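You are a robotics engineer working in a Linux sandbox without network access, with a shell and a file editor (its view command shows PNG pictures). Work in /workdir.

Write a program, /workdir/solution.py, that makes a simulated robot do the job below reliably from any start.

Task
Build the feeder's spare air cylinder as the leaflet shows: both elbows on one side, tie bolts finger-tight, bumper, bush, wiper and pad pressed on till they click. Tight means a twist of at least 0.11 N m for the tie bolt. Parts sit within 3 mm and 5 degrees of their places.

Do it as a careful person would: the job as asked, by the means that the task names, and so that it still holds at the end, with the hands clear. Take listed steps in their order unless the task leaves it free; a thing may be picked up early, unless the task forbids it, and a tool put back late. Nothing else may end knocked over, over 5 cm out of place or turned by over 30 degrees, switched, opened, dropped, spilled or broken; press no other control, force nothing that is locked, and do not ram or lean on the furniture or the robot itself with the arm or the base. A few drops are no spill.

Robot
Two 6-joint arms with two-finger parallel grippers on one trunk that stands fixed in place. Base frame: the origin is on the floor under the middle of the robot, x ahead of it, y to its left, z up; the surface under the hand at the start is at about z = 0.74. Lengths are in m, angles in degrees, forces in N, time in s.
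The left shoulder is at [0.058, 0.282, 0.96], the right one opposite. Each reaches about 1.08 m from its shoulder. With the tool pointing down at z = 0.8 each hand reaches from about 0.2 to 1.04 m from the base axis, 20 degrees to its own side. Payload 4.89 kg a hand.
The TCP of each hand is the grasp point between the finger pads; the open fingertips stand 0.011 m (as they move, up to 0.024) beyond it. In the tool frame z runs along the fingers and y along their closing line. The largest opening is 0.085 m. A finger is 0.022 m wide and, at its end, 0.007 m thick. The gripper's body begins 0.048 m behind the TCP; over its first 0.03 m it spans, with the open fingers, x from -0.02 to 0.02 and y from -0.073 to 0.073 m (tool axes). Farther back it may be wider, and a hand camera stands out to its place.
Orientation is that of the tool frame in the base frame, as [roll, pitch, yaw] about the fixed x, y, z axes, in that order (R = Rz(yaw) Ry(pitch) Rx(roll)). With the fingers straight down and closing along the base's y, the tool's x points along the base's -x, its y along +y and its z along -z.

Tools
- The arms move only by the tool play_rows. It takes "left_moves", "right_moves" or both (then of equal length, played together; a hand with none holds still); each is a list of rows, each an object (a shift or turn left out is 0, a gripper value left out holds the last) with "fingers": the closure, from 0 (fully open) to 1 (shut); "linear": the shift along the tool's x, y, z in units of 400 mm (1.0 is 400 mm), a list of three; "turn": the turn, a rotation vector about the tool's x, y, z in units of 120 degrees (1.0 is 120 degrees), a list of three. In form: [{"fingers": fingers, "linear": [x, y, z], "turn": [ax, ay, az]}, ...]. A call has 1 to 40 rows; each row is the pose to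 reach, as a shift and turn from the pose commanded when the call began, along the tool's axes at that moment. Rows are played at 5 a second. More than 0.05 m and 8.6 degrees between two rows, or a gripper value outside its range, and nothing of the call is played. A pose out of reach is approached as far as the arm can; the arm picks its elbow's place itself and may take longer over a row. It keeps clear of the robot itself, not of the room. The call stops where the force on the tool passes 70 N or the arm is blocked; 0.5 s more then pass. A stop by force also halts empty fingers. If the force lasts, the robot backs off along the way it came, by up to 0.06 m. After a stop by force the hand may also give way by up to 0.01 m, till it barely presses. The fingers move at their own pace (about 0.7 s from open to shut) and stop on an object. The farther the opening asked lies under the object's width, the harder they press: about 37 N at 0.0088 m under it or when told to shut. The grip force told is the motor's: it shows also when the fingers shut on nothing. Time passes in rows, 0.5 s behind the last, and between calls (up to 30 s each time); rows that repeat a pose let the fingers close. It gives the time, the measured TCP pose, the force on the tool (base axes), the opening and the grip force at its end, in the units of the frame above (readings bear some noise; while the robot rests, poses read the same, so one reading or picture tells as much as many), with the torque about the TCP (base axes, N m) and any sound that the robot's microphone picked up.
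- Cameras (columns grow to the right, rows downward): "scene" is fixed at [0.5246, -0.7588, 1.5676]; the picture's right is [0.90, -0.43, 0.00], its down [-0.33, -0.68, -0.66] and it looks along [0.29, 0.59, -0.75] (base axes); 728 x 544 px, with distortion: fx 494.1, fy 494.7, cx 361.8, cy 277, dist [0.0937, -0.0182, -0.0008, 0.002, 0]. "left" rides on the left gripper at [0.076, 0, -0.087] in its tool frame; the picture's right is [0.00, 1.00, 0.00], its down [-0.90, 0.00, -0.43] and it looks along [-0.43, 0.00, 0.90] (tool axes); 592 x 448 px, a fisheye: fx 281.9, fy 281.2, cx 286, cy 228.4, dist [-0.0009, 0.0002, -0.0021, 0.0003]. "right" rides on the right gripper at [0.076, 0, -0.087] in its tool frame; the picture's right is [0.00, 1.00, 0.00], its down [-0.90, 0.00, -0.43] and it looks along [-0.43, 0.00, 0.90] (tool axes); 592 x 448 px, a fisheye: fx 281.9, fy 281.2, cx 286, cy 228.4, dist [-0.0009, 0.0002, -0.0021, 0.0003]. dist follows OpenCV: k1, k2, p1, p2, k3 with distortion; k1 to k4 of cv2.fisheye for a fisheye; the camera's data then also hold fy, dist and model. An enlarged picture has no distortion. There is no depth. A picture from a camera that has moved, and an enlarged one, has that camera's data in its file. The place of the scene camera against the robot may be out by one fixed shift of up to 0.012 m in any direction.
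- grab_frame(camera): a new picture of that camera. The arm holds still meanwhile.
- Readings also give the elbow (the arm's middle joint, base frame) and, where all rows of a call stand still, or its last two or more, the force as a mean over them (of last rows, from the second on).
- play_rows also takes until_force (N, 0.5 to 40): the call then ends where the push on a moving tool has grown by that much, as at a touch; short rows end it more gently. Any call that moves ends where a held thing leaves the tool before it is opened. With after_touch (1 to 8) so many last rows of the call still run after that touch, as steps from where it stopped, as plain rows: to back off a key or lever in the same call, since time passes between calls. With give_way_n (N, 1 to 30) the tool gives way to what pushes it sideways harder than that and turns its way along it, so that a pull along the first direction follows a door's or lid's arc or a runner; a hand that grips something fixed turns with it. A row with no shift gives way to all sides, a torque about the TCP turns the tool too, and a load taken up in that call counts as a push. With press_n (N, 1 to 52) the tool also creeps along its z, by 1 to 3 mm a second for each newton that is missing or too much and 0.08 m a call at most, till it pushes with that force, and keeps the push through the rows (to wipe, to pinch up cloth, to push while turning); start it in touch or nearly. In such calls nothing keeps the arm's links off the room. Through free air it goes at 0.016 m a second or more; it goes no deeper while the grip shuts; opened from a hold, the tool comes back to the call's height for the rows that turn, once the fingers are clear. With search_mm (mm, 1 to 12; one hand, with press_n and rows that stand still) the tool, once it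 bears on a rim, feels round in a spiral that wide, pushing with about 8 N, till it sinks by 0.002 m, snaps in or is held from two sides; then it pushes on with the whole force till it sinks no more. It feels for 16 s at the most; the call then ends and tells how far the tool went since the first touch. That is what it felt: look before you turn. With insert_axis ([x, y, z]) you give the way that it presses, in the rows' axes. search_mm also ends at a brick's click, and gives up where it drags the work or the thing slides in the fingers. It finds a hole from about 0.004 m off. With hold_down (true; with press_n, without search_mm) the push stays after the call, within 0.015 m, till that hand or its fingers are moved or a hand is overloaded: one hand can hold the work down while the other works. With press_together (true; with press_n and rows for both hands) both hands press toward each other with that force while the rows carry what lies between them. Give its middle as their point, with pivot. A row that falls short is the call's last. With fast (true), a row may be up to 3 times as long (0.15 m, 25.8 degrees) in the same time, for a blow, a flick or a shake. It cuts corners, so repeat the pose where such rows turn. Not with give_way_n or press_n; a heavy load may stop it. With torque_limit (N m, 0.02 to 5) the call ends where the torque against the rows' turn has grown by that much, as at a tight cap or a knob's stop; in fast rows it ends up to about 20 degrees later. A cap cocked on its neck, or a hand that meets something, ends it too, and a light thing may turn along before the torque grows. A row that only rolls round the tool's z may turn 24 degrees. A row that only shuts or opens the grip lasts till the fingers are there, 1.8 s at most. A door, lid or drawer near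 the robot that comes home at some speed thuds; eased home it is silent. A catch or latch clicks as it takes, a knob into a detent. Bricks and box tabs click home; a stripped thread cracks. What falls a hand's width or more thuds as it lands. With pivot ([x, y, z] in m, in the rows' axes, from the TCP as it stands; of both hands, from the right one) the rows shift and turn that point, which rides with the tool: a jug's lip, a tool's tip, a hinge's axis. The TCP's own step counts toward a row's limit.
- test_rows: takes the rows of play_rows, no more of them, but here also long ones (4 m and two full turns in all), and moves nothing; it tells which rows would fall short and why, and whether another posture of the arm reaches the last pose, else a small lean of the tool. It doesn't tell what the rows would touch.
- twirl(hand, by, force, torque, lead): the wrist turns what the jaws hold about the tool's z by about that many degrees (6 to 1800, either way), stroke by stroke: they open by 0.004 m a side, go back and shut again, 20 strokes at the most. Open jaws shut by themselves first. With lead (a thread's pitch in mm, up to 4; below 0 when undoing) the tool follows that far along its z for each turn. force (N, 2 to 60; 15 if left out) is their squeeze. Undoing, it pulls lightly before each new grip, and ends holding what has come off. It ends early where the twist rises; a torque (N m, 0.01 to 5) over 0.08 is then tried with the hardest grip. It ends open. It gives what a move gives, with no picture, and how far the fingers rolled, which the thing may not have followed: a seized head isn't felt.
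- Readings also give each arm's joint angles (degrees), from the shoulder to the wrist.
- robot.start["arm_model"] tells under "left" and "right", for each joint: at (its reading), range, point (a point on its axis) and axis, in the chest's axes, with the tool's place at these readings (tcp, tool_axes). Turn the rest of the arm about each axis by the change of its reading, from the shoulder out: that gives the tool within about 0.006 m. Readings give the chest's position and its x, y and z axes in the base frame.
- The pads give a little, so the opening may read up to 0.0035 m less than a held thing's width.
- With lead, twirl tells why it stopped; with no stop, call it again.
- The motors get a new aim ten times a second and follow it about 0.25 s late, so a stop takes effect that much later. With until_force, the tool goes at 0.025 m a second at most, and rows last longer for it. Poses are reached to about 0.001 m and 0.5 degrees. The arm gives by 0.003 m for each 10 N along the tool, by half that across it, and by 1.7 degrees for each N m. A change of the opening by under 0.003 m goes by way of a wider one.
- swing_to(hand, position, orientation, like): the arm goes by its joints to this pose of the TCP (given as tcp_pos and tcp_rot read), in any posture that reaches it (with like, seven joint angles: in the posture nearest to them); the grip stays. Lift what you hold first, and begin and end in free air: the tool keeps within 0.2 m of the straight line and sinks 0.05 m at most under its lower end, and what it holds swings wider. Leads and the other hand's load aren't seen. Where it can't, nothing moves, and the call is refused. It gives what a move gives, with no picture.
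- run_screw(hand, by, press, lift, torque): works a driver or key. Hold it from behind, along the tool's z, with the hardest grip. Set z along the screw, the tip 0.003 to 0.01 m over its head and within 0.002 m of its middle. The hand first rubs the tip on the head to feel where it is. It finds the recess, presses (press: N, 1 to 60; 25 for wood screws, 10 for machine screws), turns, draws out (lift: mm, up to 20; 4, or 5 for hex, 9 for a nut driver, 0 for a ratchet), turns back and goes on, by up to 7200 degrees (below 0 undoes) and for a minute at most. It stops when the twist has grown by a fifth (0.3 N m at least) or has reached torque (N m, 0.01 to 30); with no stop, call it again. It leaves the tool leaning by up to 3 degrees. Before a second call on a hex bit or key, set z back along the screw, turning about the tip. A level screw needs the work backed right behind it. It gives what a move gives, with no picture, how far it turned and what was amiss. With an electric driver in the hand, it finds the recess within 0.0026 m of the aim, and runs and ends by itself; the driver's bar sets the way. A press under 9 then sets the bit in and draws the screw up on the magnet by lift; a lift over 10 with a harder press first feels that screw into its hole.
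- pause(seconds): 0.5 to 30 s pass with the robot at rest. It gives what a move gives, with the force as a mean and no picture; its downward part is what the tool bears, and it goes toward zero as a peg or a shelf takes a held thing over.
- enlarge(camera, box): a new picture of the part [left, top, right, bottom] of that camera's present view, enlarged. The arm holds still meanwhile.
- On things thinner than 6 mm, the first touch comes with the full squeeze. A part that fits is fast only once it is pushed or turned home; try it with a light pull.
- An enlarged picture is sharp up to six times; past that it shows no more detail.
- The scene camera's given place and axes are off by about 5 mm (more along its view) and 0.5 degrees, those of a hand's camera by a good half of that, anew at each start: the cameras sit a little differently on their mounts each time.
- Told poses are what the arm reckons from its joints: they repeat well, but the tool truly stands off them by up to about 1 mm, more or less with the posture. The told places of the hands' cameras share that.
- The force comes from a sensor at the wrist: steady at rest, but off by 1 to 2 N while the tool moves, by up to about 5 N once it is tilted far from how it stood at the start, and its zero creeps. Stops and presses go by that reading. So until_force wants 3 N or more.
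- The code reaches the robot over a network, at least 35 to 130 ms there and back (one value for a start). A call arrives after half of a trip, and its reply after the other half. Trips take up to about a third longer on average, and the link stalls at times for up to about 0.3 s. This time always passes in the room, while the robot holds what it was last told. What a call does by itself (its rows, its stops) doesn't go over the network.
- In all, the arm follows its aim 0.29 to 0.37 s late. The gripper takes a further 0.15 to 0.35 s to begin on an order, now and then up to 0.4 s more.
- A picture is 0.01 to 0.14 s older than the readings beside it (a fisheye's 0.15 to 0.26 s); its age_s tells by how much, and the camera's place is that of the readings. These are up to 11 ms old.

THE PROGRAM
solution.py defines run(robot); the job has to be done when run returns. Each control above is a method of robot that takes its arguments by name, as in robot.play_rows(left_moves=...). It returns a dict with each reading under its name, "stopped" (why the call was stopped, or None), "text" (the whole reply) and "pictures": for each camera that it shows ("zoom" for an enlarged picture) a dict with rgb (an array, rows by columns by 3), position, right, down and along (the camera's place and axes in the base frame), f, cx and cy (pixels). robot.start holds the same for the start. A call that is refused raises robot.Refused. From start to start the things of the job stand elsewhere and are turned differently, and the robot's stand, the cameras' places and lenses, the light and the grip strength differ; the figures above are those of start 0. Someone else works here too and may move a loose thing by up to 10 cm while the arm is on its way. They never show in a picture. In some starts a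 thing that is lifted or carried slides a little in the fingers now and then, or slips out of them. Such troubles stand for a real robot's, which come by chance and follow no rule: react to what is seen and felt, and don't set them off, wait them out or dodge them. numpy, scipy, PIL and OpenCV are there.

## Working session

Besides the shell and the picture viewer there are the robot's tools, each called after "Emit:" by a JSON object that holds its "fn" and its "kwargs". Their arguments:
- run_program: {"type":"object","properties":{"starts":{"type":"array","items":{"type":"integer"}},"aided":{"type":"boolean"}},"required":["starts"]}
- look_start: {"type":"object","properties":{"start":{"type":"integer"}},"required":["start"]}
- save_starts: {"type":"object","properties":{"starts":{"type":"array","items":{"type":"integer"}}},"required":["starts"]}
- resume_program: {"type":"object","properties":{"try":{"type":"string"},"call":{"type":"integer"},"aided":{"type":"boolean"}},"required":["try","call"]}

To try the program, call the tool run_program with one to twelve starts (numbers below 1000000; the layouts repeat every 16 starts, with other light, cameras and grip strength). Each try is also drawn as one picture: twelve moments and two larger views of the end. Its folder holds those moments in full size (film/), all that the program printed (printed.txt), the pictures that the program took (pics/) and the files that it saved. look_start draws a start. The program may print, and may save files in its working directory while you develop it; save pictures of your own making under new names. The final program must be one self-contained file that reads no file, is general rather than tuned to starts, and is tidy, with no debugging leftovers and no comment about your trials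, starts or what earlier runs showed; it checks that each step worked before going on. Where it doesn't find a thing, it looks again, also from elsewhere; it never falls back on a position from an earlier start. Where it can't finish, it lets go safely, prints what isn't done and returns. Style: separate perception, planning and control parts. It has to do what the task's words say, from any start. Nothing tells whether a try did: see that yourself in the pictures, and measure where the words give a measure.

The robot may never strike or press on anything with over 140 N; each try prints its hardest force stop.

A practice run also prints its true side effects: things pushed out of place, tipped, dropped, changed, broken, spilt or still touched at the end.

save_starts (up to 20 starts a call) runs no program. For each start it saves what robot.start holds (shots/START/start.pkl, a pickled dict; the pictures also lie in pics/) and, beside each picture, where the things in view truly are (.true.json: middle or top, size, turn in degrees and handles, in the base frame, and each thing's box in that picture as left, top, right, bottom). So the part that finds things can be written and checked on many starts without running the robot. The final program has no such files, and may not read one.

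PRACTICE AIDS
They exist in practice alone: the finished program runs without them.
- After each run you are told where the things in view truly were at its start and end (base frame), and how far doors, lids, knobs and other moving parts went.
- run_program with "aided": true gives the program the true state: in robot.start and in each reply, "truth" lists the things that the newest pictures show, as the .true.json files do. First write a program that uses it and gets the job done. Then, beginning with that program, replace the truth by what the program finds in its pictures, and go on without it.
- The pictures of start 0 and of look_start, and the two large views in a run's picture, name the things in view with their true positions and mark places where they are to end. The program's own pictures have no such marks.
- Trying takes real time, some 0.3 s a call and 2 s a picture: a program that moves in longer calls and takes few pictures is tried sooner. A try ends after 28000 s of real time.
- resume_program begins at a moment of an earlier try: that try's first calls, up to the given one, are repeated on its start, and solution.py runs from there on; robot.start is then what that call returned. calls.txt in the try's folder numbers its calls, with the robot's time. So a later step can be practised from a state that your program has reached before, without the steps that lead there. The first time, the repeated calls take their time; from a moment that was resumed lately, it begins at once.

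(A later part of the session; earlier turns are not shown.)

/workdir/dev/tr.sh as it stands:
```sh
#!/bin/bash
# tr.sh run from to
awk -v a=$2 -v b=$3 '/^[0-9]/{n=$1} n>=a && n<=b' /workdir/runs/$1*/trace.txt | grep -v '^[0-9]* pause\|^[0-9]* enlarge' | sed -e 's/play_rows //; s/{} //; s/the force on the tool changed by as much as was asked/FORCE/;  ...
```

```bash
cd /workdir; cat > dev/nt.sh <<'E'
#!/bin/bash
# nt.sh run from to  : notes only
grep '^## ' /workdir/runs/$1*/trace.txt | awk -v a=$2 -v b=$3 '{n=substr($2,2,length($2)-2)+0} n>=a && n<=b' | sed -e 's/^## //; s/  */ /g; s/\[ /[/g; s/ \]/]/g; s/\([0-9]\.[0-9]\)[0-9]\([] ]\)\(.*\] [01]\.[0-9]\)/\1\2\3/g' | cut -c1-${4:-200}
E
chmod +x dev/nt.sh; dev/nt.sh 028_start27 0 2000
```

```text
[21] survey missing [] changed []
[40] calib left 6 [1.7 -2.93 -4.04 6.3 3.69 1.62] [625.2 -39.23 740.05] 0.03 0.82
[59] calib right 6 [2.75 -0.99 -2.46 5.04 0.7 -0.56] [625.53 -40.07 740.36] -0.16 0.8
[67] seen green seal l [45. -0. 40.] d=[1.1 0.9 0.] r=[0. -0. -0.05] 0.82 ([0.635, 0.371, 0.76], 0.758, 0)
[74] seen green seal l [45. -0. -3.] d=[0.5 0.65 0.1] r=[0.31 1.87 0.01] 0.93 ([0.63, 0.376, 0.761], 0.75, 12)
[82] hand [-30. -0. 7.] d=[-0.2 0.51 2.16] r=[0.41 -4.21 -0.1] 0.97
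[84] peck [0. 0.] d=[-0.14 0.46 12.02] r=[0.02 -0.33 -0.11] [-0.7, 0.0, -0.1] 0
[88] placed d=[-0.5 0.33 0.15] r=[-0.07 -0.28 0.] 0.91 clicks 0 ([0.625, -0.04, 0.782], 0.78, 0)
[96] seen black cushion r [-30. 0. -0.] d=[1.3 0.09 0.] r=[-0. 0. -0.05] 0.94 ([0.488, -0.026, 0.746], 0.74, 0)
[103] hand [30. 0. -0.] d=[0.5 -0.13 0.1] r=[0.29 -0.13 0.] 0.98
[106] peck [0. 0.] d=[0.42 -0.46 0.99] r=[0.1 -0.25 0.02] [-2.3, -1.7, 11.1] 0
[110] placed d=[-0.1 -0.29 0.36] r=[-0.01 0.1 0.] 0.89 clicks 0 ([0.625, -0.04, 0.793], 0.787, 0)
[113] GONE [('flanged bush', [0.0, 0.0])]
[135] survey missing [] changed [('flanged bush', [0.602, -0.229, 0.74])]
[139] seen piston rod r [15. 25. 0.] d=[0.6 1.51 0.] r=[0. 0. 0.01] 0.89 ([0.748, -0.037, 0.833], 0.74, 0)
[148] hand [30. 25. 0.] d=[-0.3 0.03 0.4] r=[-0.15 0.5 -0.] 0.87
[151] peck [0. 0.] d=[2.24 -0.33 0.27] r=[-0.04 -0.61 -0.23] [0.4, 0.2, 6.0] 0
[155] placed d=[0.1 -0.46 -0.73] r=[-0.12 0.34 0.] 0.82 clicks 0 ([0.625, -0.04, 0.883], 0.79, 0)
[163] seen brown sensing ring l [-30. 45. -0.] d=[0.1 1.21 0.] r=[-0. -0. -0.01] 0.89 ([0.628, 0.291, 0.762], 0.758, 0)
[170] hand [-15. 45. 0.] d=[-0.1 0.32 -0.77] r=[0.05 0.67 0.] 0.92
[175] peck [0. 0.] d=[0.99 -0.36 0.02] r=[-0.23 -0.78 -0.14] [-0.2, 1.7, 9.9] 0
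[179] placed d=[-0.0 0.31 -0.11] r=[0.08 0.1 -0.] 0.97 clicks 0 ([0.626, -0.04, 0.819], 0.815, 0)
[186] seen orange bumper l [-0. 45. 0.] d=[0.5 0.93 0.] r=[0. -0. -0.03] 0.92 ([0.623, 0.222, 0.762], 0.758, 0)
[193] hand [-15. 45. 0.] d=[-0.5 0.22 0.42] r=[0.37 0.03 -0.1] 0.97
[195] peck [0. 0.] d=[0.06 0.14 0.36] r=[0.09 -0.38 0.26] [1.3, 1.2, 0.1] 1
[199] placed d=[-0.1 0.13 0.57] r=[0.07 0.26 -0.] 1.0 clicks 1 ([0.626, -0.041, 0.827], 0.823, 0)
[206] seen white stop tube l [-0. 45. 0.] d=[-0.2 1.45 0.] r=[-0. -0. -0.06] 1.0 ([0.513, 0.294, 0.751], 0.74, 0)
[213] hand [-30. 45. -0.] d=[-0.4 0.08 0.4] r=[-0.11 -0.24 -0.07] 1.0
[216] peck [0. 0.] d=[-0.45 -0.1 0.64] r=[0.03 -0.54 -0.02] [1.2, 1.0, 8.7] 0
[220] placed d=[-0.3 0.15 0.28] r=[0.03 -0.04 -0.] 0.97 clicks 0 ([0.626, -0.041, 0.842], 0.831, 0)
[228] seen barrel r [15. 45. 0.] d=[0.4 1.42 0.] r=[-0. 0. -3.68] 0.83 ([0.505, -0.117, 0.795], 0.74, 0)
[235] hand [15. 45. 0.] d=[-0.2 -0.2 0.4] r=[0.09 -0.21 -0.07] 0.94
[238] peck [0. 0.] d=[0.85 -0.3 0.15] r=[0.08 -0.73 0.17] [0.3, -1.3, 9.4] 0
[242] placed d=[-0.2 -0.0 0.58] r=[0.13 0.12 -0.] 0.95 clicks 0 ([0.625, -0.04, 0.84], 0.785, 0)
[249] seen front cap r [105. 45. 0.] d=[1. -1.0 0.] r=[0. -0. 0.32] 0.74 ([0.689, -0.415, 0.761], 0.74, 0)
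[256] hand [-0. 45. 1.] d=[0.3 0.02 -1.96] r=[0.09 -3.21 -0.] 0.77
[259] peck [0. 0.] d=[0.49 -0.11 0.43] r=[0.1 -0.41 0.08] [0.0, -0.8, 6.7] 0
[263] placed d=[0.2 0.05 0.45] r=[0.04 0.27 -0.08] 0.79 clicks 0 ([0.611, -0.04, 0.91], 0.889, 0)
[270] seen tie bolt 1 r [-15. -1. -1.] d=[3.8 1.7 0.14] r=[0.82 -0.9 -0.] 0.92
[279] hand [45. 0. -0.] d=[-2.3 0.44 0.] r=[0.13 0.91 0.1] 0.87
[279] hole [0.47 -0.35 -0.]
[281] peck [0.47 -0.35] d=[0.32 -1.2 131.85] r=[-0.25 -0.01 0.05] [-0.4, 0.1, -0.7] 0
[283] peck [0. 0.] d=[0.24 0.49 -0.25] r=[0.26 -0.04 -0.04] [0.1, 0.5, 0.3] 0
[287] placed d=[0.0 -0.1 -0.55] r=[-0.02 0.1 0.] 0.85 clicks 0
[290] GONE [('flanged bush', [0.0, 0.0014738347381353378])]
[312] survey missing [] changed [('flanged bush', [0.602, -0.229, 0.74])]
[316] seen tie bolt 2 r [-30. -2. -0.] d=[2.0 0.72 -0.] r=[-0.54 -0.58 -0.] 0.88
[325] hand [45. -0. 0.] d=[-1.5 -0.07 -0.1] r=[0.07 0.66 -0.] 0.92
[325] hole [0.53 -0.7 0.]
[327] peck [0.53 -0.7] d=[0.14 -1.23 131.9] r=[-0.05 -0.05 -0.23] [0.0, 0.9, -0.9] 0
[329] peck [0. 0.] d=[-0.06 -0.54 -0.] r=[-0. 0.03 0.27] [0.1, 0.7, -0.3] 0
[333] placed d=[0.4 -0.02 -0.29] r=[-0.01 0.01 -0.] 0.77 clicks 0
[336] GONE [('flanged bush', [0.0, 0.0])]
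[357] survey missing [] changed [('flanged bush', [0.602, -0.229, 0.74])]
[361] seen tie bolt 3 r [-30. -2. -1.] d=[2.7 0.29 0.] r=[-0.02 -0.6 -0.] 0.91
[365] PRINT Trying again: the tie bolt 3 left the fingers.
[369] GONE [('flanged bush', [0.0007096747867763042, 0.0])]
[390] survey missing [] changed [('flanged bush', [0.602, -0.229, 0.74])]
[394] seen tie bolt 3 r [-15. -0. -0.] d=[2.0 1.99 -0.] r=[0.42 -0.52 0.] 0.91
[403] hand [-45. 0. -0.] d=[-4.8 1.7 -0.1] r=[0.6 1.9 -0.01] 0.79
[403] hole [0.02 0.16 -0.]
[405] peck [0.02 0.16] d=[-0.08 -0.32 139.3] r=[0. 0.04 0.06] [0.1, 0.8, -0.1] 0
[408] peck [1.22 0.16] d=[1.64 0.54 139.5] r=[-0.03 -0.06 0.06] [-0.2, 0.8, 0.2] 0
[411] peck [0.62 1.2] d=[-0.57 1.94 139.3] r=[0. 0.04 0.06] [-0.3, 0.6, 0.0] 0
[414] peck [-0.58 1.2] d=[-0.72 1.02 132.3] r=[-0.03 -0.06 0.06] [-1.1, 0.9, -0.9] 0
[416] peck [0. 0.] d=[1.69 -0.86 -0.59] r=[-0.08 -0.25 0.06] [-0.7, 0.6, -0.5] 0
[420] placed d=[0.0 0. -0.29] r=[0.25 0.19 0.] 0.84 clicks 0
[423] GONE [('flanged bush', [0.07900198549032211, 0.00859749224036932])]
[444] survey missing [] changed [('flanged bush', [0.602, -0.229, 0.74])]
[448] seen tie bolt 4 r [-0. -2. -0.] d=[1.9 1.55 0.] r=[0.23 -0.47 -0.] 0.94
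[457] hand [-45. 0. -0.] d=[-0.6 0.54 -0.1] r=[0.13 0.35 0.] 0.93
[457] hole [0.34 -0.34 0.]
[459] peck [0.34 -0.34] d=[1.09 0.31 131.68] r=[0.32 -0.09 -0.04] [0.1, 0.4, -1.2] 0
[461] peck [0. 0.] d=[1.78 -0.58 -0.42] r=[-0.08 -0.29 -0.14] [2.5, -0.7, -1.5] 0
[465] placed d=[0.1 -0.35 0.2] r=[0.07 0.01 0.] 0.8 clicks 0
[579] tighten tie bolt 1 r True calls 114
[689] tighten tie bolt 2 r True calls 110
[804] tighten tie bolt 3 l True calls 114
[918] tighten tie bolt 4 l True calls 114
[926] seen flanged bush r [0. -0. 0.] d=[0.2 1.18 2.22] r=[-0.47 -0.72 -0.05] 0.81 ([0.603, -0.228, 0.754], 0.74, 0)
[933] hand [-0. -0. -0.] d=[0.3 0.48 -0.1] r=[0.9 -0.12 0.] 0.83
[935] peck [0. 0.] d=[-0.59 0.01 1.8] r=[0.02 -0.15 -0.08] [0.0, 1.4, -1.1] 1
[939] placed d=[-0.8 -0.1 3.31] r=[-0. -1.81 0.02] 0.86 clicks 1 ([0.625, -0.04, 0.926], 0.911, 0)
[939] PRINT Trying again: the flanged bush does not sit right.
[943] seen flanged bush r [0. 2. -0.] d=[0.1 1.02 -0.95] r=[2.79 0.86 -0.22] 0.89 ([0.625, -0.04, 0.926], 0.911, 0)
[949] peck [0. 0.] d=[-1.26 -0.14 2.41] r=[0.19 0.05 -0.19] [-5.4, -1.5, 10.9] 0
[955] PRINT Trying again: the hand did not arrive (out of reach).
[963] seen flanged bush r [-0. 1. 2.] d=[0.0 -1.03 3.69] r=[-3.72 -0.08 0.1] 0.91 ([0.625, -0.04, 0.927], 0.912, 0)
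[968] peck [0. 0.] d=[-0.54 -0.46 1.46] r=[-0.23 -0.02 0.01] [1.5, 1.9, -0.1] 1
[972] placed d=[-0.0 -0.11 1.8] r=[-0.23 -0.66 -0.01] 0.77 clicks 1 ([0.625, -0.04, 0.926], 0.911, 0)
[980] seen blue wiper l [-15. -0. 0.] d=[0.4 1.31 0.] r=[0. -0. -0.03] 0.98 ([0.619, 0.162, 0.762], 0.758, 0)
[987] hand [-0. -0. 0.] d=[0.6 -0.0 -0.1] r=[-0.73 -0.45 -0.] 1.0
[990] peck [0. 0.] d=[0.29 0.26 -0.91] r=[-0.03 -0.12 -0.26] [-2.2, 3.1, 11.0] 0
[999] placed d=[-0.3 0.3 1.91] r=[-0.07 -0.1 0.] 0.92 clicks 0 ([0.625, -0.04, 0.945], 0.941, 0)
[999] PRINT Trying again: the blue wiper has come loose.
[1004] seen blue wiper r [-0. -0. 0.] d=[0.0 -0.22 2.57] r=[-0.01 -0.05 0.01] 0.94 ([0.625, -0.04, 0.945], 0.941, 0)
[1009] peck [0. 0.] d=[0.01 -0.3 1.37] r=[-0.11 -0.05 0.11] [0.9, 1.0, 0.4] 1
[1013] placed d=[-0.0 -0.12 1.07] r=[-0.1 -0.26 0.] 0.95 clicks 1 ([0.625, -0.04, 0.944], 0.94, 0)
[1020] seen red pusher pad r [-0. 0. -0.] d=[0.7 0.32 1.44] r=[-0.03 -0.01 -0.05] 1.0 ([0.45, -0.28, 0.751], 0.74, 0)
[1027] hand [30. 0. 0.] d=[-0.0 0.18 -0.1] r=[0.47 0.37 -0.52] 0.94
[1029] peck [0. 0.] d=[-0.35 -0.23 1.23] r=[0.14 0.06 0.09] [1.1, 0.6, -0.3] 1
[1033] placed d=[-0.0 -0.14 1.12] r=[0.16 -0.11 -0.] 1.0 clicks 1 ([0.625, -0.04, 0.978], 0.967, 0)
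[1034] PRINT The cylinder is built.
[1035] PRINT calls 1035 real 1827 cpu 197
```

```bash
cd /workdir && dev/tr.sh 028_start27 933 1012 250 | grep -v '^##'; dev/tr.sh 028_start27 560 579 250 | grep torque_limit
```

```text
934 r n=1 t=1855.0 [0.6244, -0.0394, 1.0264] [-179.3, 0.0, 180.0] F[1.2, 0.8, -0.8] T[-0.11, 0.2, 0.01] o=0.0284 g=37.4 
935 {'uf': 7} r n=15 t=1858.9 [0.6241, -0.0395, 0.9586] [-179.3, 0.0, 180.0] F[0.0, 1.4, -1.1] T[-0.14, 0.18, -0.01] o=0.0284 g=37.8 heard: snap | stopped in row 15: FORCE
936 r n=1 t=1860.2 [0.6251, -0.0396, 0.9592] [-179.3, 0.0, 180.0] F[1.1, 1.1, -0.4] T[-0.16, 0.15, 0.0] o=0.037 g=0.1 
937 r n=2 t=1861.3 [0.6245, -0.0397, 0.9883] [-179.3, 0.0, 180.0] F[1.4, 1.4, -0.8] T[-0.21, 0.19, -0.02] o=0.037 g=0.1 
940 r n=1 t=1866.0 [0.6245, -0.0397, 0.9883] [-179.3, 0.0, 180.0] F[1.4, 0.8, -0.8] T[-0.14, 0.18, -0.02] o=0.0429 g=0.1 
941 r n=6 t=1868.0 [0.6228, -0.0393, 0.9957] [-179.8, 1.9, -180.0] F[0.8, 1.0, -0.4] T[-0.13, 0.1, -0.02] o=0.0429 g=0.0 
944 r n=2 t=1871.0 [0.6242, -0.0412, 0.975] [177.3, 1.1, 179.9] F[1.0, 1.2, -0.3] T[-0.15, 0.14, 0.02] o=0.0429 g=0.2 
945 {'uf': 4.5} r n=4 t=1872.6 [0.6242, -0.0413, 0.9585] [177.3, 1.1, 179.9] F[1.4, 0.9, -0.5] T[-0.12, 0.2, 0.01] o=0.0429 g=0.1 
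946 r n=1 t=1874.7 [0.6243, -0.0409, 0.9587] [177.3, 1.1, 179.9] F[1.4, 0.8, -0.4] T[-0.07, 0.18, 0.0] o=0.0287 g=37.9 
947 r n=1 t=1875.6 [0.6246, -0.04, 0.9589] [179.6, -0.2, 179.9] F[-3.1, -1.2, 0.0] T[0.13, 0.26, -0.02] o=0.0284 g=37.8 
948 {'uf': 7} r n=2 t=1876.8 [0.6246, -0.04, 0.9589] [179.7, -0.1, 179.9] F[0.8, 1.4, -0.2] T[-0.14, 0.14, 0.0] o=0.0284 g=37.2 stopped in row 2: FORCE
949 {'press_n': 10} r n=6 t=1878.7 [0.6245, -0.0399, 0.9588] [179.9, 0.1, 179.9] F[-5.4, -1.5, 10.9] T[-0.09, 0.32, -0.02] o=0.0284 g=37.2 
950 {'press_n': 10} r n=6 t=1880.6 [0.6245, -0.0399, 0.9588] [179.9, 0.2, 179.9] F[-5.2, -1.4, 10.7] T[-0.1, 0.33, -0.02] o=0.0284 g=37.5 
951 {'press_n': 14} r n=6 t=1882.5 [0.6245, -0.0399, 0.9588] [180.0, 0.2, 179.9] F[-5.9, -1.8, 14.6] T[-0.13, 0.36, -0.02] o=0.0284 g=37.8 
952 {'press_n': 19} r n=6 t=1884.4 [0.625, -0.0399, 0.958] [-179.9, 0.4, 179.9] F[-6.3, -1.9, 16.7] T[-0.18, 0.23, -0.01] o=0.0284 g=38.5 
953 {'press_n': 25} r n=6 t=1886.4 [0.6257, -0.04, 0.9547] [-180.0, 0.6, 180.0] F[-4.1, -1.5, 24.3] T[-0.15, 0.26, 0.02] o=0.0284 g=37.9 
954 {'press_n': 32} r n=6 t=1888.3 [0.6258, -0.04, 0.9546] [-180.0, 0.6, 179.9] F[-5.4, -2.3, 32.4] T[-0.19, 0.35, 0.01] o=0.0284 g=37.8 
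955 r n=6 t=1890.2 [0.6267, -0.0392, 1.0247] [-179.9, -0.2, 179.9] F[1.2, 0.5, -1.0] T[-0.05, 0.16, -0.01] o=0.0284 g=37.7 heard: pop
956 r n=7 t=1892.4 [0.6252, -0.0405, 0.9939] [177.6, 0.9, 179.9] F[1.6, 0.5, -1.5] T[-0.13, 0.21, 0.0] o=0.0284 g=38.4 
957 {'uf': 7} r n=14 t=1895.9 [0.6249, -0.041, 0.9555] [177.7, 1.0, 179.9] F[2.3, 0.6, 1.7] T[-0.13, 0.11, 0.0] o=0.0284 g=37.8 
958 r n=1 t=1897.2 [0.6247, -0.0408, 0.9542] [177.7, 1.0, 179.9] F[1.3, 0.6, -0.2] T[-0.07, 0.22, 0.0] o=0.037 g=0.1 
959 r n=2 t=1898.4 [0.6251, -0.0407, 0.9905] [177.7, 1.0, 179.9] F[0.9, 0.8, -0.9] T[-0.12, 0.11, -0.02] o=0.037 g=0.2 
960 r n=1 t=1901.6 [0.6249, -0.0407, 0.9902] [177.7, 1.0, 179.9] F[1.2, 0.8, -0.7] T[-0.1, 0.14, -0.02] o=0.0429 g=0.2 
961 r n=6 t=1903.5 [0.6247, -0.0407, 0.9908] [177.7, 1.0, 179.9] F[1.2, 1.1, -0.5] T[-0.16, 0.18, 0.0] o=0.0429 g=0.0 
964 r n=1 t=1906.4 [0.6243, -0.0386, 0.9743] [-179.1, 0.9, 179.9] F[1.0, 0.9, -0.3] T[-0.11, 0.12, 0.01] o=0.0429 g=0.1 
965 {'uf': 4.5} r n=4 t=1907.9 [0.6237, -0.0394, 0.959] [-178.6, 0.6, 179.9] F[0.9, 1.2, -0.2] T[-0.16, 0.12, -0.01] o=0.0429 g=0.0 
966 r n=1 t=1910.0 [0.6238, -0.0393, 0.9592] [-178.6, 0.6, 179.9] F[0.8, 1.1, -0.5] T[-0.14, 0.11, -0.01] o=0.0284 g=38.0 
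967 r n=1 t=1910.9 [0.6247, -0.0398, 0.9594] [-179.9, -0.4, 179.9] F[0.4, 0.9, 0.1] T[-0.12, 0.15, 0.0] o=0.0284 g=37.9 
968 {'uf': 7} r n=2 t=1912.2 [0.6241, -0.0399, 0.9579] [-179.7, -0.3, -180.0] F[1.5, 1.9, -0.1] T[-0.18, 0.15, 0.02] o=0.0284 g=37.7 heard: snap | stopped in row 2: FORCE
969 r n=1 t=1913.5 [0.6241, -0.0399, 0.9579] [-179.7, -0.3, -180.0] F[1.3, 1.4, -0.6] T[-0.21, 0.19, -0.01] o=0.037 g=0.1 
970 r n=2 t=1914.6 [0.6246, -0.04, 0.9874] [-179.7, -0.3, -180.0] F[1.6, 0.8, -0.9] T[-0.12, 0.22, -0.02] o=0.037 g=0.1 
973 r n=18 t=1920.5 [0.3605, -0.4804, 1.0993] [180.0, -0.1, 180.0] F[0.9, 1.2, -0.4] T[-0.15, 0.13, -0.01] o=0.037 g=0.1 
974 l n=10 t=1923.2 [0.5981, 0.16, 1.09] [179.8, 0.1, 180.0] F[-1.4, -0.1, 0.3] T[0.01, -0.19, 0.02] o=0.0208 g=0.1 
976 grab_frame {'camera': 'left'} taken
977 l n=1 t=1926.7 [0.5981, 0.16, 1.09] [179.8, 0.1, 180.0] F[-1.4, -0.4, -0.6] T[0.05, -0.19, 0.02] o=0.0429 g=0.1 
978 l n=12 t=1929.9 [0.6191, 0.1611, 0.8177] [179.8, 0.0, 165.0] F[-1.1, 0.2, -0.6] T[-0.03, -0.15, 0.01] o=0.0429 g=0.0 
981 l n=2 t=1932.5 [0.6187, 0.1621, 0.7982] [179.8, 0.0, 165.0] F[-1.4, 0.2, 0.1] T[-0.03, -0.19, 0.02] o=0.0429 g=0.2 
982 {'uf': 4.5} l n=4 t=1934.0 [0.6188, 0.1622, 0.7836] [179.8, 0.0, 165.0] F[-0.9, 0.0, -0.2] T[-0.01, -0.12, 0.02] o=0.0429 g=0.1 
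983 l n=1 t=1936.1 [0.6188, 0.1622, 0.7836] [179.8, 0.0, 165.0] F[-1.4, 0.3, -0.5] T[-0.05, -0.18, 0.02] o=0.0287 g=37.7 
984 l n=4 t=1937.7 [0.6189, 0.1624, 0.8187] [179.8, 0.0, 165.0] F[-0.9, 0.0, -0.6] T[-0.02, -0.12, 0.0] o=0.0287 g=38.2 
985 l n=14 t=1941.3 [0.6258, -0.0398, 1.0217] [179.9, -0.1, 179.7] F[-0.8, -0.2, -0.2] T[0.02, -0.1, 0.03] o=0.0287 g=37.9 
988 l n=1 t=1943.6 [0.6255, -0.0395, 1.0075] [179.6, -0.5, -179.8] F[-1.5, -0.4, -0.3] T[0.06, -0.21, 0.01] o=0.0287 g=37.3 
989 {'uf': 7} l n=10 t=1946.5 [0.6254, -0.0394, 0.9652] [179.6, -0.6, -179.8] F[-1.4, 0.3, -0.2] T[-0.06, -0.17, 0.01] o=0.0287 g=37.5 heard: snap, pop | stopped in row 10: FORCE
990 {'press_n': 10} l n=6 t=1948.5 [0.6253, -0.0398, 0.965] [179.2, -0.5, 179.7] F[-2.2, 3.1, 11.0] T[0.08, -0.2, 0.02] o=0.0287 g=38.6 
991 {'press_n': 10} l n=6 t=1950.4 [0.6254, -0.0398, 0.965] [179.2, -0.6, 179.7] F[-3.0, 1.1, 9.0] T[0.06, -0.17, 0.04] o=0.0287 g=38.0 
992 {'press_n': 14} l n=6 t=1952.3 [0.6254, -0.0398, 0.965] [179.2, -0.6, 179.7] F[-3.7, 1.6, 15.2] T[0.09, -0.11, 0.03] o=0.0287 g=37.6 
993 {'press_n': 19} l n=6 t=1954.2 [0.6254, -0.0398, 0.965] [179.2, -0.5, 179.7] F[-4.2, 2.1, 19.2] T[0.09, -0.06, 0.03] o=0.0287 g=38.1 
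994 {'press_n': 25} l n=6 t=1956.2 [0.6254, -0.0398, 0.965] [179.3, -0.5, 179.7] F[-5.0, 2.8, 24.8] T[0.09, -0.04, 0.03] o=0.0287 g=38.3 
995 {'press_n': 32} l n=6 t=1958.1 [0.626, -0.0395, 0.9617] [179.4, -0.2, 179.8] F[-3.0, 4.2, 32.1] T[0.08, -0.08, 0.05] o=0.0287 g=37.4 heard: snap
996 l n=1 t=1960.5 [0.6265, -0.0399, 0.9631] [179.4, -0.2, 179.8] F[-1.3, -0.3, -1.0] T[0.05, -0.18, 0.0] o=0.037 g=0.0 heard: pop
997 l n=2 t=1961.6 [0.6247, -0.04, 0.9731] [179.1, -0.6, 179.8] F[-1.2, -0.5, -0.9] T[0.07, -0.16, 0.0] o=0.037 g=0.0 
1000 l n=17 t=1967.6 [0.3586, 0.2994, 1.1005] [-179.9, 0.0, -179.8] F[-0.9, -0.3, -0.9] T[0.05, -0.13, 0.01] o=0.037 g=0.1 
1001 r n=1 t=1968.9 [0.3608, -0.4803, 1.0996] [180.0, -0.1, 180.0] F[1.4, 1.1, -0.4] T[-0.16, 0.21, -0.04] o=0.0429 g=0.1 
1002 r n=18 t=1973.3 [0.625, -0.0396, 0.9993] [180.0, -0.2, 180.0] F[1.3, 1.1, -0.4] T[-0.15, 0.19, -0.01] o=0.0429 g=0.0 
1005 r n=1 t=1975.7 [0.6258, -0.0402, 0.9814] [180.0, -0.2, 180.0] F[1.0, 1.1, -0.1] T[-0.14, 0.16, -0.03] o=0.0429 g=0.0 
1006 {'uf': 4.5} r n=4 t=1977.2 [0.6253, -0.04, 0.968] [180.0, -0.1, 180.0] F[1.4, 0.8, -0.1] T[-0.11, 0.2, 0.01] o=0.0429 g=0.1 
1007 r n=1 t=1978.6 [0.6254, -0.0401, 0.968] [180.0, -0.1, 180.0] F[1.2, 1.0, 0.1] T[-0.15, 0.18, 0.0] o=0.0287 g=38.2 
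1008 r n=1 t=1979.5 [0.6254, -0.0401, 0.968] [180.0, -0.1, 180.0] F[1.5, 1.1, -0.1] T[-0.14, 0.22, -0.01] o=0.0287 g=37.8 
1009 {'uf': 7} r n=2 t=1980.6 [0.6254, -0.0399, 0.9668] [-179.9, -0.1, -179.9] F[0.9, 1.0, 0.4] T[-0.17, 0.19, -0.01] o=0.0287 g=37.7 heard: snap | stopped in row 2: FORCE
1010 r n=1 t=1981.9 [0.6254, -0.0399, 0.9668] [-179.9, -0.1, 180.0] F[1.4, 0.6, -0.5] T[-0.07, 0.22, -0.01] o=0.0373 g=0.1 
1011 r n=2 t=1983.0 [0.6252, -0.04, 0.9951] [-179.9, -0.1, -179.9] F[1.3, 1.2, -0.8] T[-0.14, 0.19, 0.0] o=0.0373 g=0.1 
560 {'torque_limit': 0.135} r n=9 t=1143.2 [0.6501, -0.0161, 0.9599] [-179.9, 0.2, -165.1] F[3.6, -0.5, -1.0] T[-0.1, 0.01, 0.04] o=0.0149 g=38.4 
564 {'torque_limit': 0.135} r n=9 t=1150.9 [0.65, -0.0161, 0.9592] [-179.9, 0.1, -164.9] F[2.9, -0.8, -1.2] T[-0.11, 0.06, 0.06] o=0.0149 g=37.5 
568 {'torque_limit': 0.135} r n=9 t=1157.3 [0.6496, -0.0157, 0.9594] [180.0, 0.0, -116.6] F[-0.2, 0.1, -0.8] T[-0.14, -0.01, -0.05] o=0.0149 g=37.7 stopped in row 3: the torque grew by the amount asked (sync)
572 {'torque_limit': 0.165} r n=9 t=1163.0 [0.6497, -0.0156, 0.9593] [-180.0, 0.0, -116.3] F[-0.2, 0.5, -0.9] T[-0.05, -0.03, -0.09] o=0.0149 g=37.8 stopped in row 3: the torque grew by the amount asked (sync)
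576 {'torque_limit': 0.165} r n=9 t=1168.2 [0.6497, -0.0155, 0.9593] [-180.0, 0.1, -118.5] F[1.1, 0.9, -1.0] T[-0.06, 0.16, 0.03] o=0.0149 g=38.2 stopped in row 3: the torque grew by the amount asked (sync)
```

```bash
cd /workdir && dev/nt.sh 028_start29 0 2000 | grep -v "peck\|hole" | awk 'NR<9 || /cap|bolt|bush|wiper|pad|placed|PRINT|GONE/' | cut -c1-150 | tail -52;  dev/tr.sh 028_start29 560 640 200 | grep torque_limit | sed 's/\[0\.6[^]]*\]//'
```

```text
[71] PRINT Trying again: there is no clear way for the hand.
[78] seen green seal l [-120. 0. -3.] d=[0.1 -0.34 0.33] r=[1.71 0.55 0.02] 0.98 ([0.628, 0.465, 0.761], 0.751, 10)
[86] hand [-30. -0. 7.] d=[-0.3 0.2 -0.1] r=[-0.11 -1.66 0.] 1.0
[92] placed d=[-0.0 -0.03 0.42] r=[-0.11 -0.13 -0.] 0.97 clicks 0 ([0.625, 0.06, 0.782], 0.78, 0)
[114] placed d=[-0.0 0.02 -0.01] r=[0.06 0.21 0.] 0.88 clicks 0 ([0.625, 0.06, 0.793], 0.787, 0)
[211] placed d=[0.1 -0.17 -1.55] r=[0.04 0.64 0.] 0.86 clicks 0 ([0.625, 0.06, 0.883], 0.79, 0)
[232] placed d=[-0.4 0.47 0.07] r=[-0.12 0.04 0.] 0.96 clicks 0 ([0.625, 0.061, 0.819], 0.815, 0)
[252] placed d=[-0.1 0.49 0.72] r=[-0.18 0.32 0.] 0.96 clicks 1 ([0.625, 0.06, 0.827], 0.823, 0)
[273] placed d=[-0.1 -0.53 0.64] r=[-0.14 0.04 0.] 0.95 clicks 0 ([0.625, 0.06, 0.842], 0.831, 0)
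[296] placed d=[-0.9 0.57 -0.24] r=[0.2 0.2 -0.] 0.96 clicks 0 ([0.625, 0.06, 0.84], 0.785, 0)
[303] seen front cap r [37. 45. 0.] d=[1.1 -0.73 -0.] r=[0. 0. 0.39] 0.79 ([0.598, -0.305, 0.761], 0.74, 0)
[317] placed d=[-0.3 0.2 -0.29] r=[0.08 0.27 -0.06] 0.9 clicks 0 ([0.61, 0.06, 0.91], 0.889, 0)
[320] GONE [('flanged bush', [0.017861442640423775, 0.0])]
[342] survey missing [] changed [('flanged bush', [0.588, -0.191, 0.74])]
[346] seen tie bolt 1 r [60. 0. 2.] d=[1.4 2.16 -0.] r=[0.28 -0.34 0.02] 0.92
[350] PRINT Trying again: the tie bolt 1 left the fingers.
[354] GONE [('flanged bush', [0.010198014788329601, 0.00019169339793734252])]
[375] survey missing [] changed [('flanged bush', [0.589, -0.192, 0.74])]
[379] seen tie bolt 1 r [60. 1. 3.] d=[0.7 1.93 -0.] r=[0.26 0.05 0.] 0.93
[383] PRINT Trying again: the tie bolt 1 left the fingers.
[387] GONE [('flanged bush', [0.04617444798350334, 0.012177344411611557])]
[408] survey missing [] changed [('flanged bush', [0.588, -0.191, 0.74])]
[412] seen tie bolt 1 r [60. 1. 3.] d=[0.7 1.28 -0.] r=[0.09 -0.12 0.] 0.9
[429] placed d=[-0.1 0.15 -0.46] r=[-0.17 0.13 -0.] 0.97 clicks 0
[432] GONE [('flanged bush', [0.001080086687579751, 0.00022492557764053345])]
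[453] survey missing ['tie bolt 4'] changed [('flanged bush', [0.588, -0.192, 0.74]), ('tie bolt 3', [0.731, -0.212, 0.746])]
[457] seen tie bolt 2 r [15. -1. 1.] d=[2.0 3.35 0.03] r=[0.98 -0.52 0.02] 0.91
[474] placed d=[-0.1 0.6 -0.5] r=[0.02 0.25 -0.] 0.87 clicks 0
[477] GONE [('flanged bush', [0.051767151802778244, 0.012299918569624424])]
[498] survey missing [] changed [('flanged bush', [0.589, -0.192, 0.74]), ('tie bolt 3', [0.729, -0.167, 0.746]), ('tie bolt 4', [0.731, -0.213, 0.746
[502] seen tie bolt 3 r [15. -1. 2.] d=[1.7 1.99 -0.] r=[0.22 -0.37 -0.] 0.92
[519] placed d=[0.0 0.14 -0.14] r=[-0.02 -0.02 -0.] 0.9 clicks 0
[522] GONE [('flanged bush', [0.035672031342983246, 0.001486808294430375])]
[543] survey missing [] changed [('flanged bush', [0.588, -0.191, 0.74])]
[547] seen tie bolt 4 r [-0. -1. 1.] d=[2.1 1.55 0.03] r=[0.38 -0.6 0.02] 0.93
[564] placed d=[0.0 0.3 -0.2] r=[0.12 0.02 0.] 0.91 clicks 0
[722] tighten tie bolt 1 r False calls 158
[848] tighten tie bolt 2 r False calls 126
[1007] tighten tie bolt 3 l False calls 158
[1165] tighten tie bolt 4 l False calls 158
[1173] seen flanged bush r [15. -0. 0.] d=[1.0 -0.07 1.63] r=[0.78 -0.41 0.02] 0.83 ([0.59, -0.191, 0.754], 0.74, 0)
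[1194] PRINT Trying again: the hand did not arrive (out of reach).
[1201] GONE [('red pusher pad', [0.0013506003888323903, 0.0])]
[1223] survey missing [] changed [('red pusher pad', [0.795, -0.307, 0.74])]
[1227] seen flanged bush r [15. -0. -0.] d=[0.2 1.15 1.76] r=[0.73 -0.48 -0.03] 0.84 ([0.588, -0.191, 0.754], 0.74, 0)
[1242] placed d=[-0.4 0.5 0.56] r=[-1.15 -0.85 -0.] 0.85 clicks 1 ([0.624, 0.061, 0.926], 0.911, 0)
[1250] seen blue wiper l [0. -0. 0.] d=[1.6 1.51 0.] r=[0. -0. -0.05] 0.97 ([0.619, 0.259, 0.762], 0.758, 0)
[1263] placed d=[-0.4 0.5 0.64] r=[-0.22 -0.21 0.] 0.98 clicks 1 ([0.624, 0.061, 0.944], 0.94, 0)
[1271] seen red pusher pad r [-45. 15. 0.] d=[1.5 1.14 0.] r=[-0. -0. -0.06] 0.96 ([0.796, -0.306, 0.751], 0.74, 0)
[1284] placed d=[-0.3 0.44 0.07] r=[0.01 -0.26 0.01] 0.99 clicks 1 ([0.625, 0.06, 0.978], 0.967, 0)
[1285] PRINT Not done: tie bolt 1 is not tight; tie bolt 2 is not tight; tie bolt 3 is not tight; tie bolt 4 is not tight.
[1286] PRINT calls 1286 real 2453 cpu 240
571 {'torque_limit': 0.135} r n=9 t=1130.1  [-179.9, 0.0, -165.3] F[1.8, 2.4, -0.5] T[0.02, -0.12, -0.01] o=0.0149 g=21.1 
575 {'torque_limit': 0.135} r n=9 t=1137.7  [-180.0, 0.0, -165.1] F[-2.5, 1.9, 0.0] T[-0.05, -0.06, 0.01] o=0.0149 g=20.9 
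579 {'torque_limit': 0.135} r n=9 t=1145.5  [-180.0, 0.0, -165.1] F[-3.1, 1.8, -0.6] T[0.03, -0.11, 0.01] o=0.0149 g=20.8 
583 {'torque_limit': 0.135} r n=9 t=1153.6  [180.0, 0.0, -165.2] F[-2.7, 2.1, 0.1] T[-0.02, -0.08, 0.01] o=0.0149 g=20.9 
587 {'torque_limit': 0.135} r n=9 t=1161.4  [-179.9, 0.0, -165.1] F[-2.9, 1.9, 0.0] T[0.08, 0.02, 0.01] o=0.0149 g=20.9 
591 {'torque_limit': 0.135} r n=9 t=1169.0  [-179.9, 0.0, -165.0] F[-3.0, 2.0, 0.1] T[0.09, 0.05, 0.0] o=0.0149 g=20.9 
595 {'torque_limit': 0.135} r n=9 t=1176.7  [179.9, -0.2, -165.1] F[-4.7, 0.0, 0.5] T[-0.03, -0.04, 0.03] o=0.0149 g=20.9 
599 {'torque_limit': 0.135} r n=9 t=1184.5  [180.0, -0.2, -164.7] F[-2.4, 2.0, 0.0] T[-0.08, -0.07, 0.01] o=0.0149 g=20.4 
603 {'torque_limit': 0.135} r n=9 t=1192.3  [179.9, -0.1, -164.7] F[-3.5, 2.6, -0.2] T[-0.07, -0.1, 0.01] o=0.0149 g=20.9 
607 {'torque_limit': 0.135} r n=9 t=1200.0  [179.9, -0.1, -164.9] F[-2.9, 2.4, -0.2] T[-0.09, -0.06, 0.0] o=0.0149 g=20.6 
611 {'torque_limit': 0.135} r n=9 t=1207.7  [-180.0, -0.3, -165.0] F[-5.1, 0.2, 0.0] T[-0.05, -0.03, 0.0] o=0.0149 g=20.4 
615 {'torque_limit': 0.135} r n=9 t=1215.7  [180.0, 0.0, -165.0] F[-3.0, 2.2, -0.1] T[-0.08, -0.1, 0.0] o=0.0149 g=21.7 
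619 {'torque_limit': 0.135} r n=9 t=1223.5  [-179.9, -0.1, -165.1] F[-2.2, 2.4, 0.0] T[-0.09, -0.05, 0.0] o=0.0149 g=21.0 
623 {'torque_limit': 0.135} r n=9 t=1231.1  [179.9, -0.1, -165.2] F[-2.3, 2.2, -0.2] T[-0.04, -0.04, 0.01] o=0.0149 g=21.5 
627 {'torque_limit': 0.135} r n=9 t=1238.9  [179.9, 0.2, -165.0] F[-2.2, 2.5, -0.3] T[-0.11, -0.05, 0.01] o=0.0149 g=21.1 
631 {'torque_limit': 0.135} r n=9 t=1246.5  [-179.9, 0.0, -165.3] F[-2.7, 2.0, 0.0] T[0.0, -0.11, 0.01] o=0.0149 g=20.7 
635 {'torque_limit': 0.135} r n=9 t=1254.6  [180.0, -0.3, -165.1] F[-2.4, 2.4, -0.1] T[-0.07, -0.12, 0.0] o=0.0149 g=20.4 
639 {'torque_limit': 0.135} r n=9 t=1262.9  [180.0, -0.1, -165.1] F[-5.2, -0.2, 0.4] T[-0.08, -0.03, 0.0] o=0.0149 g=21.4 
```

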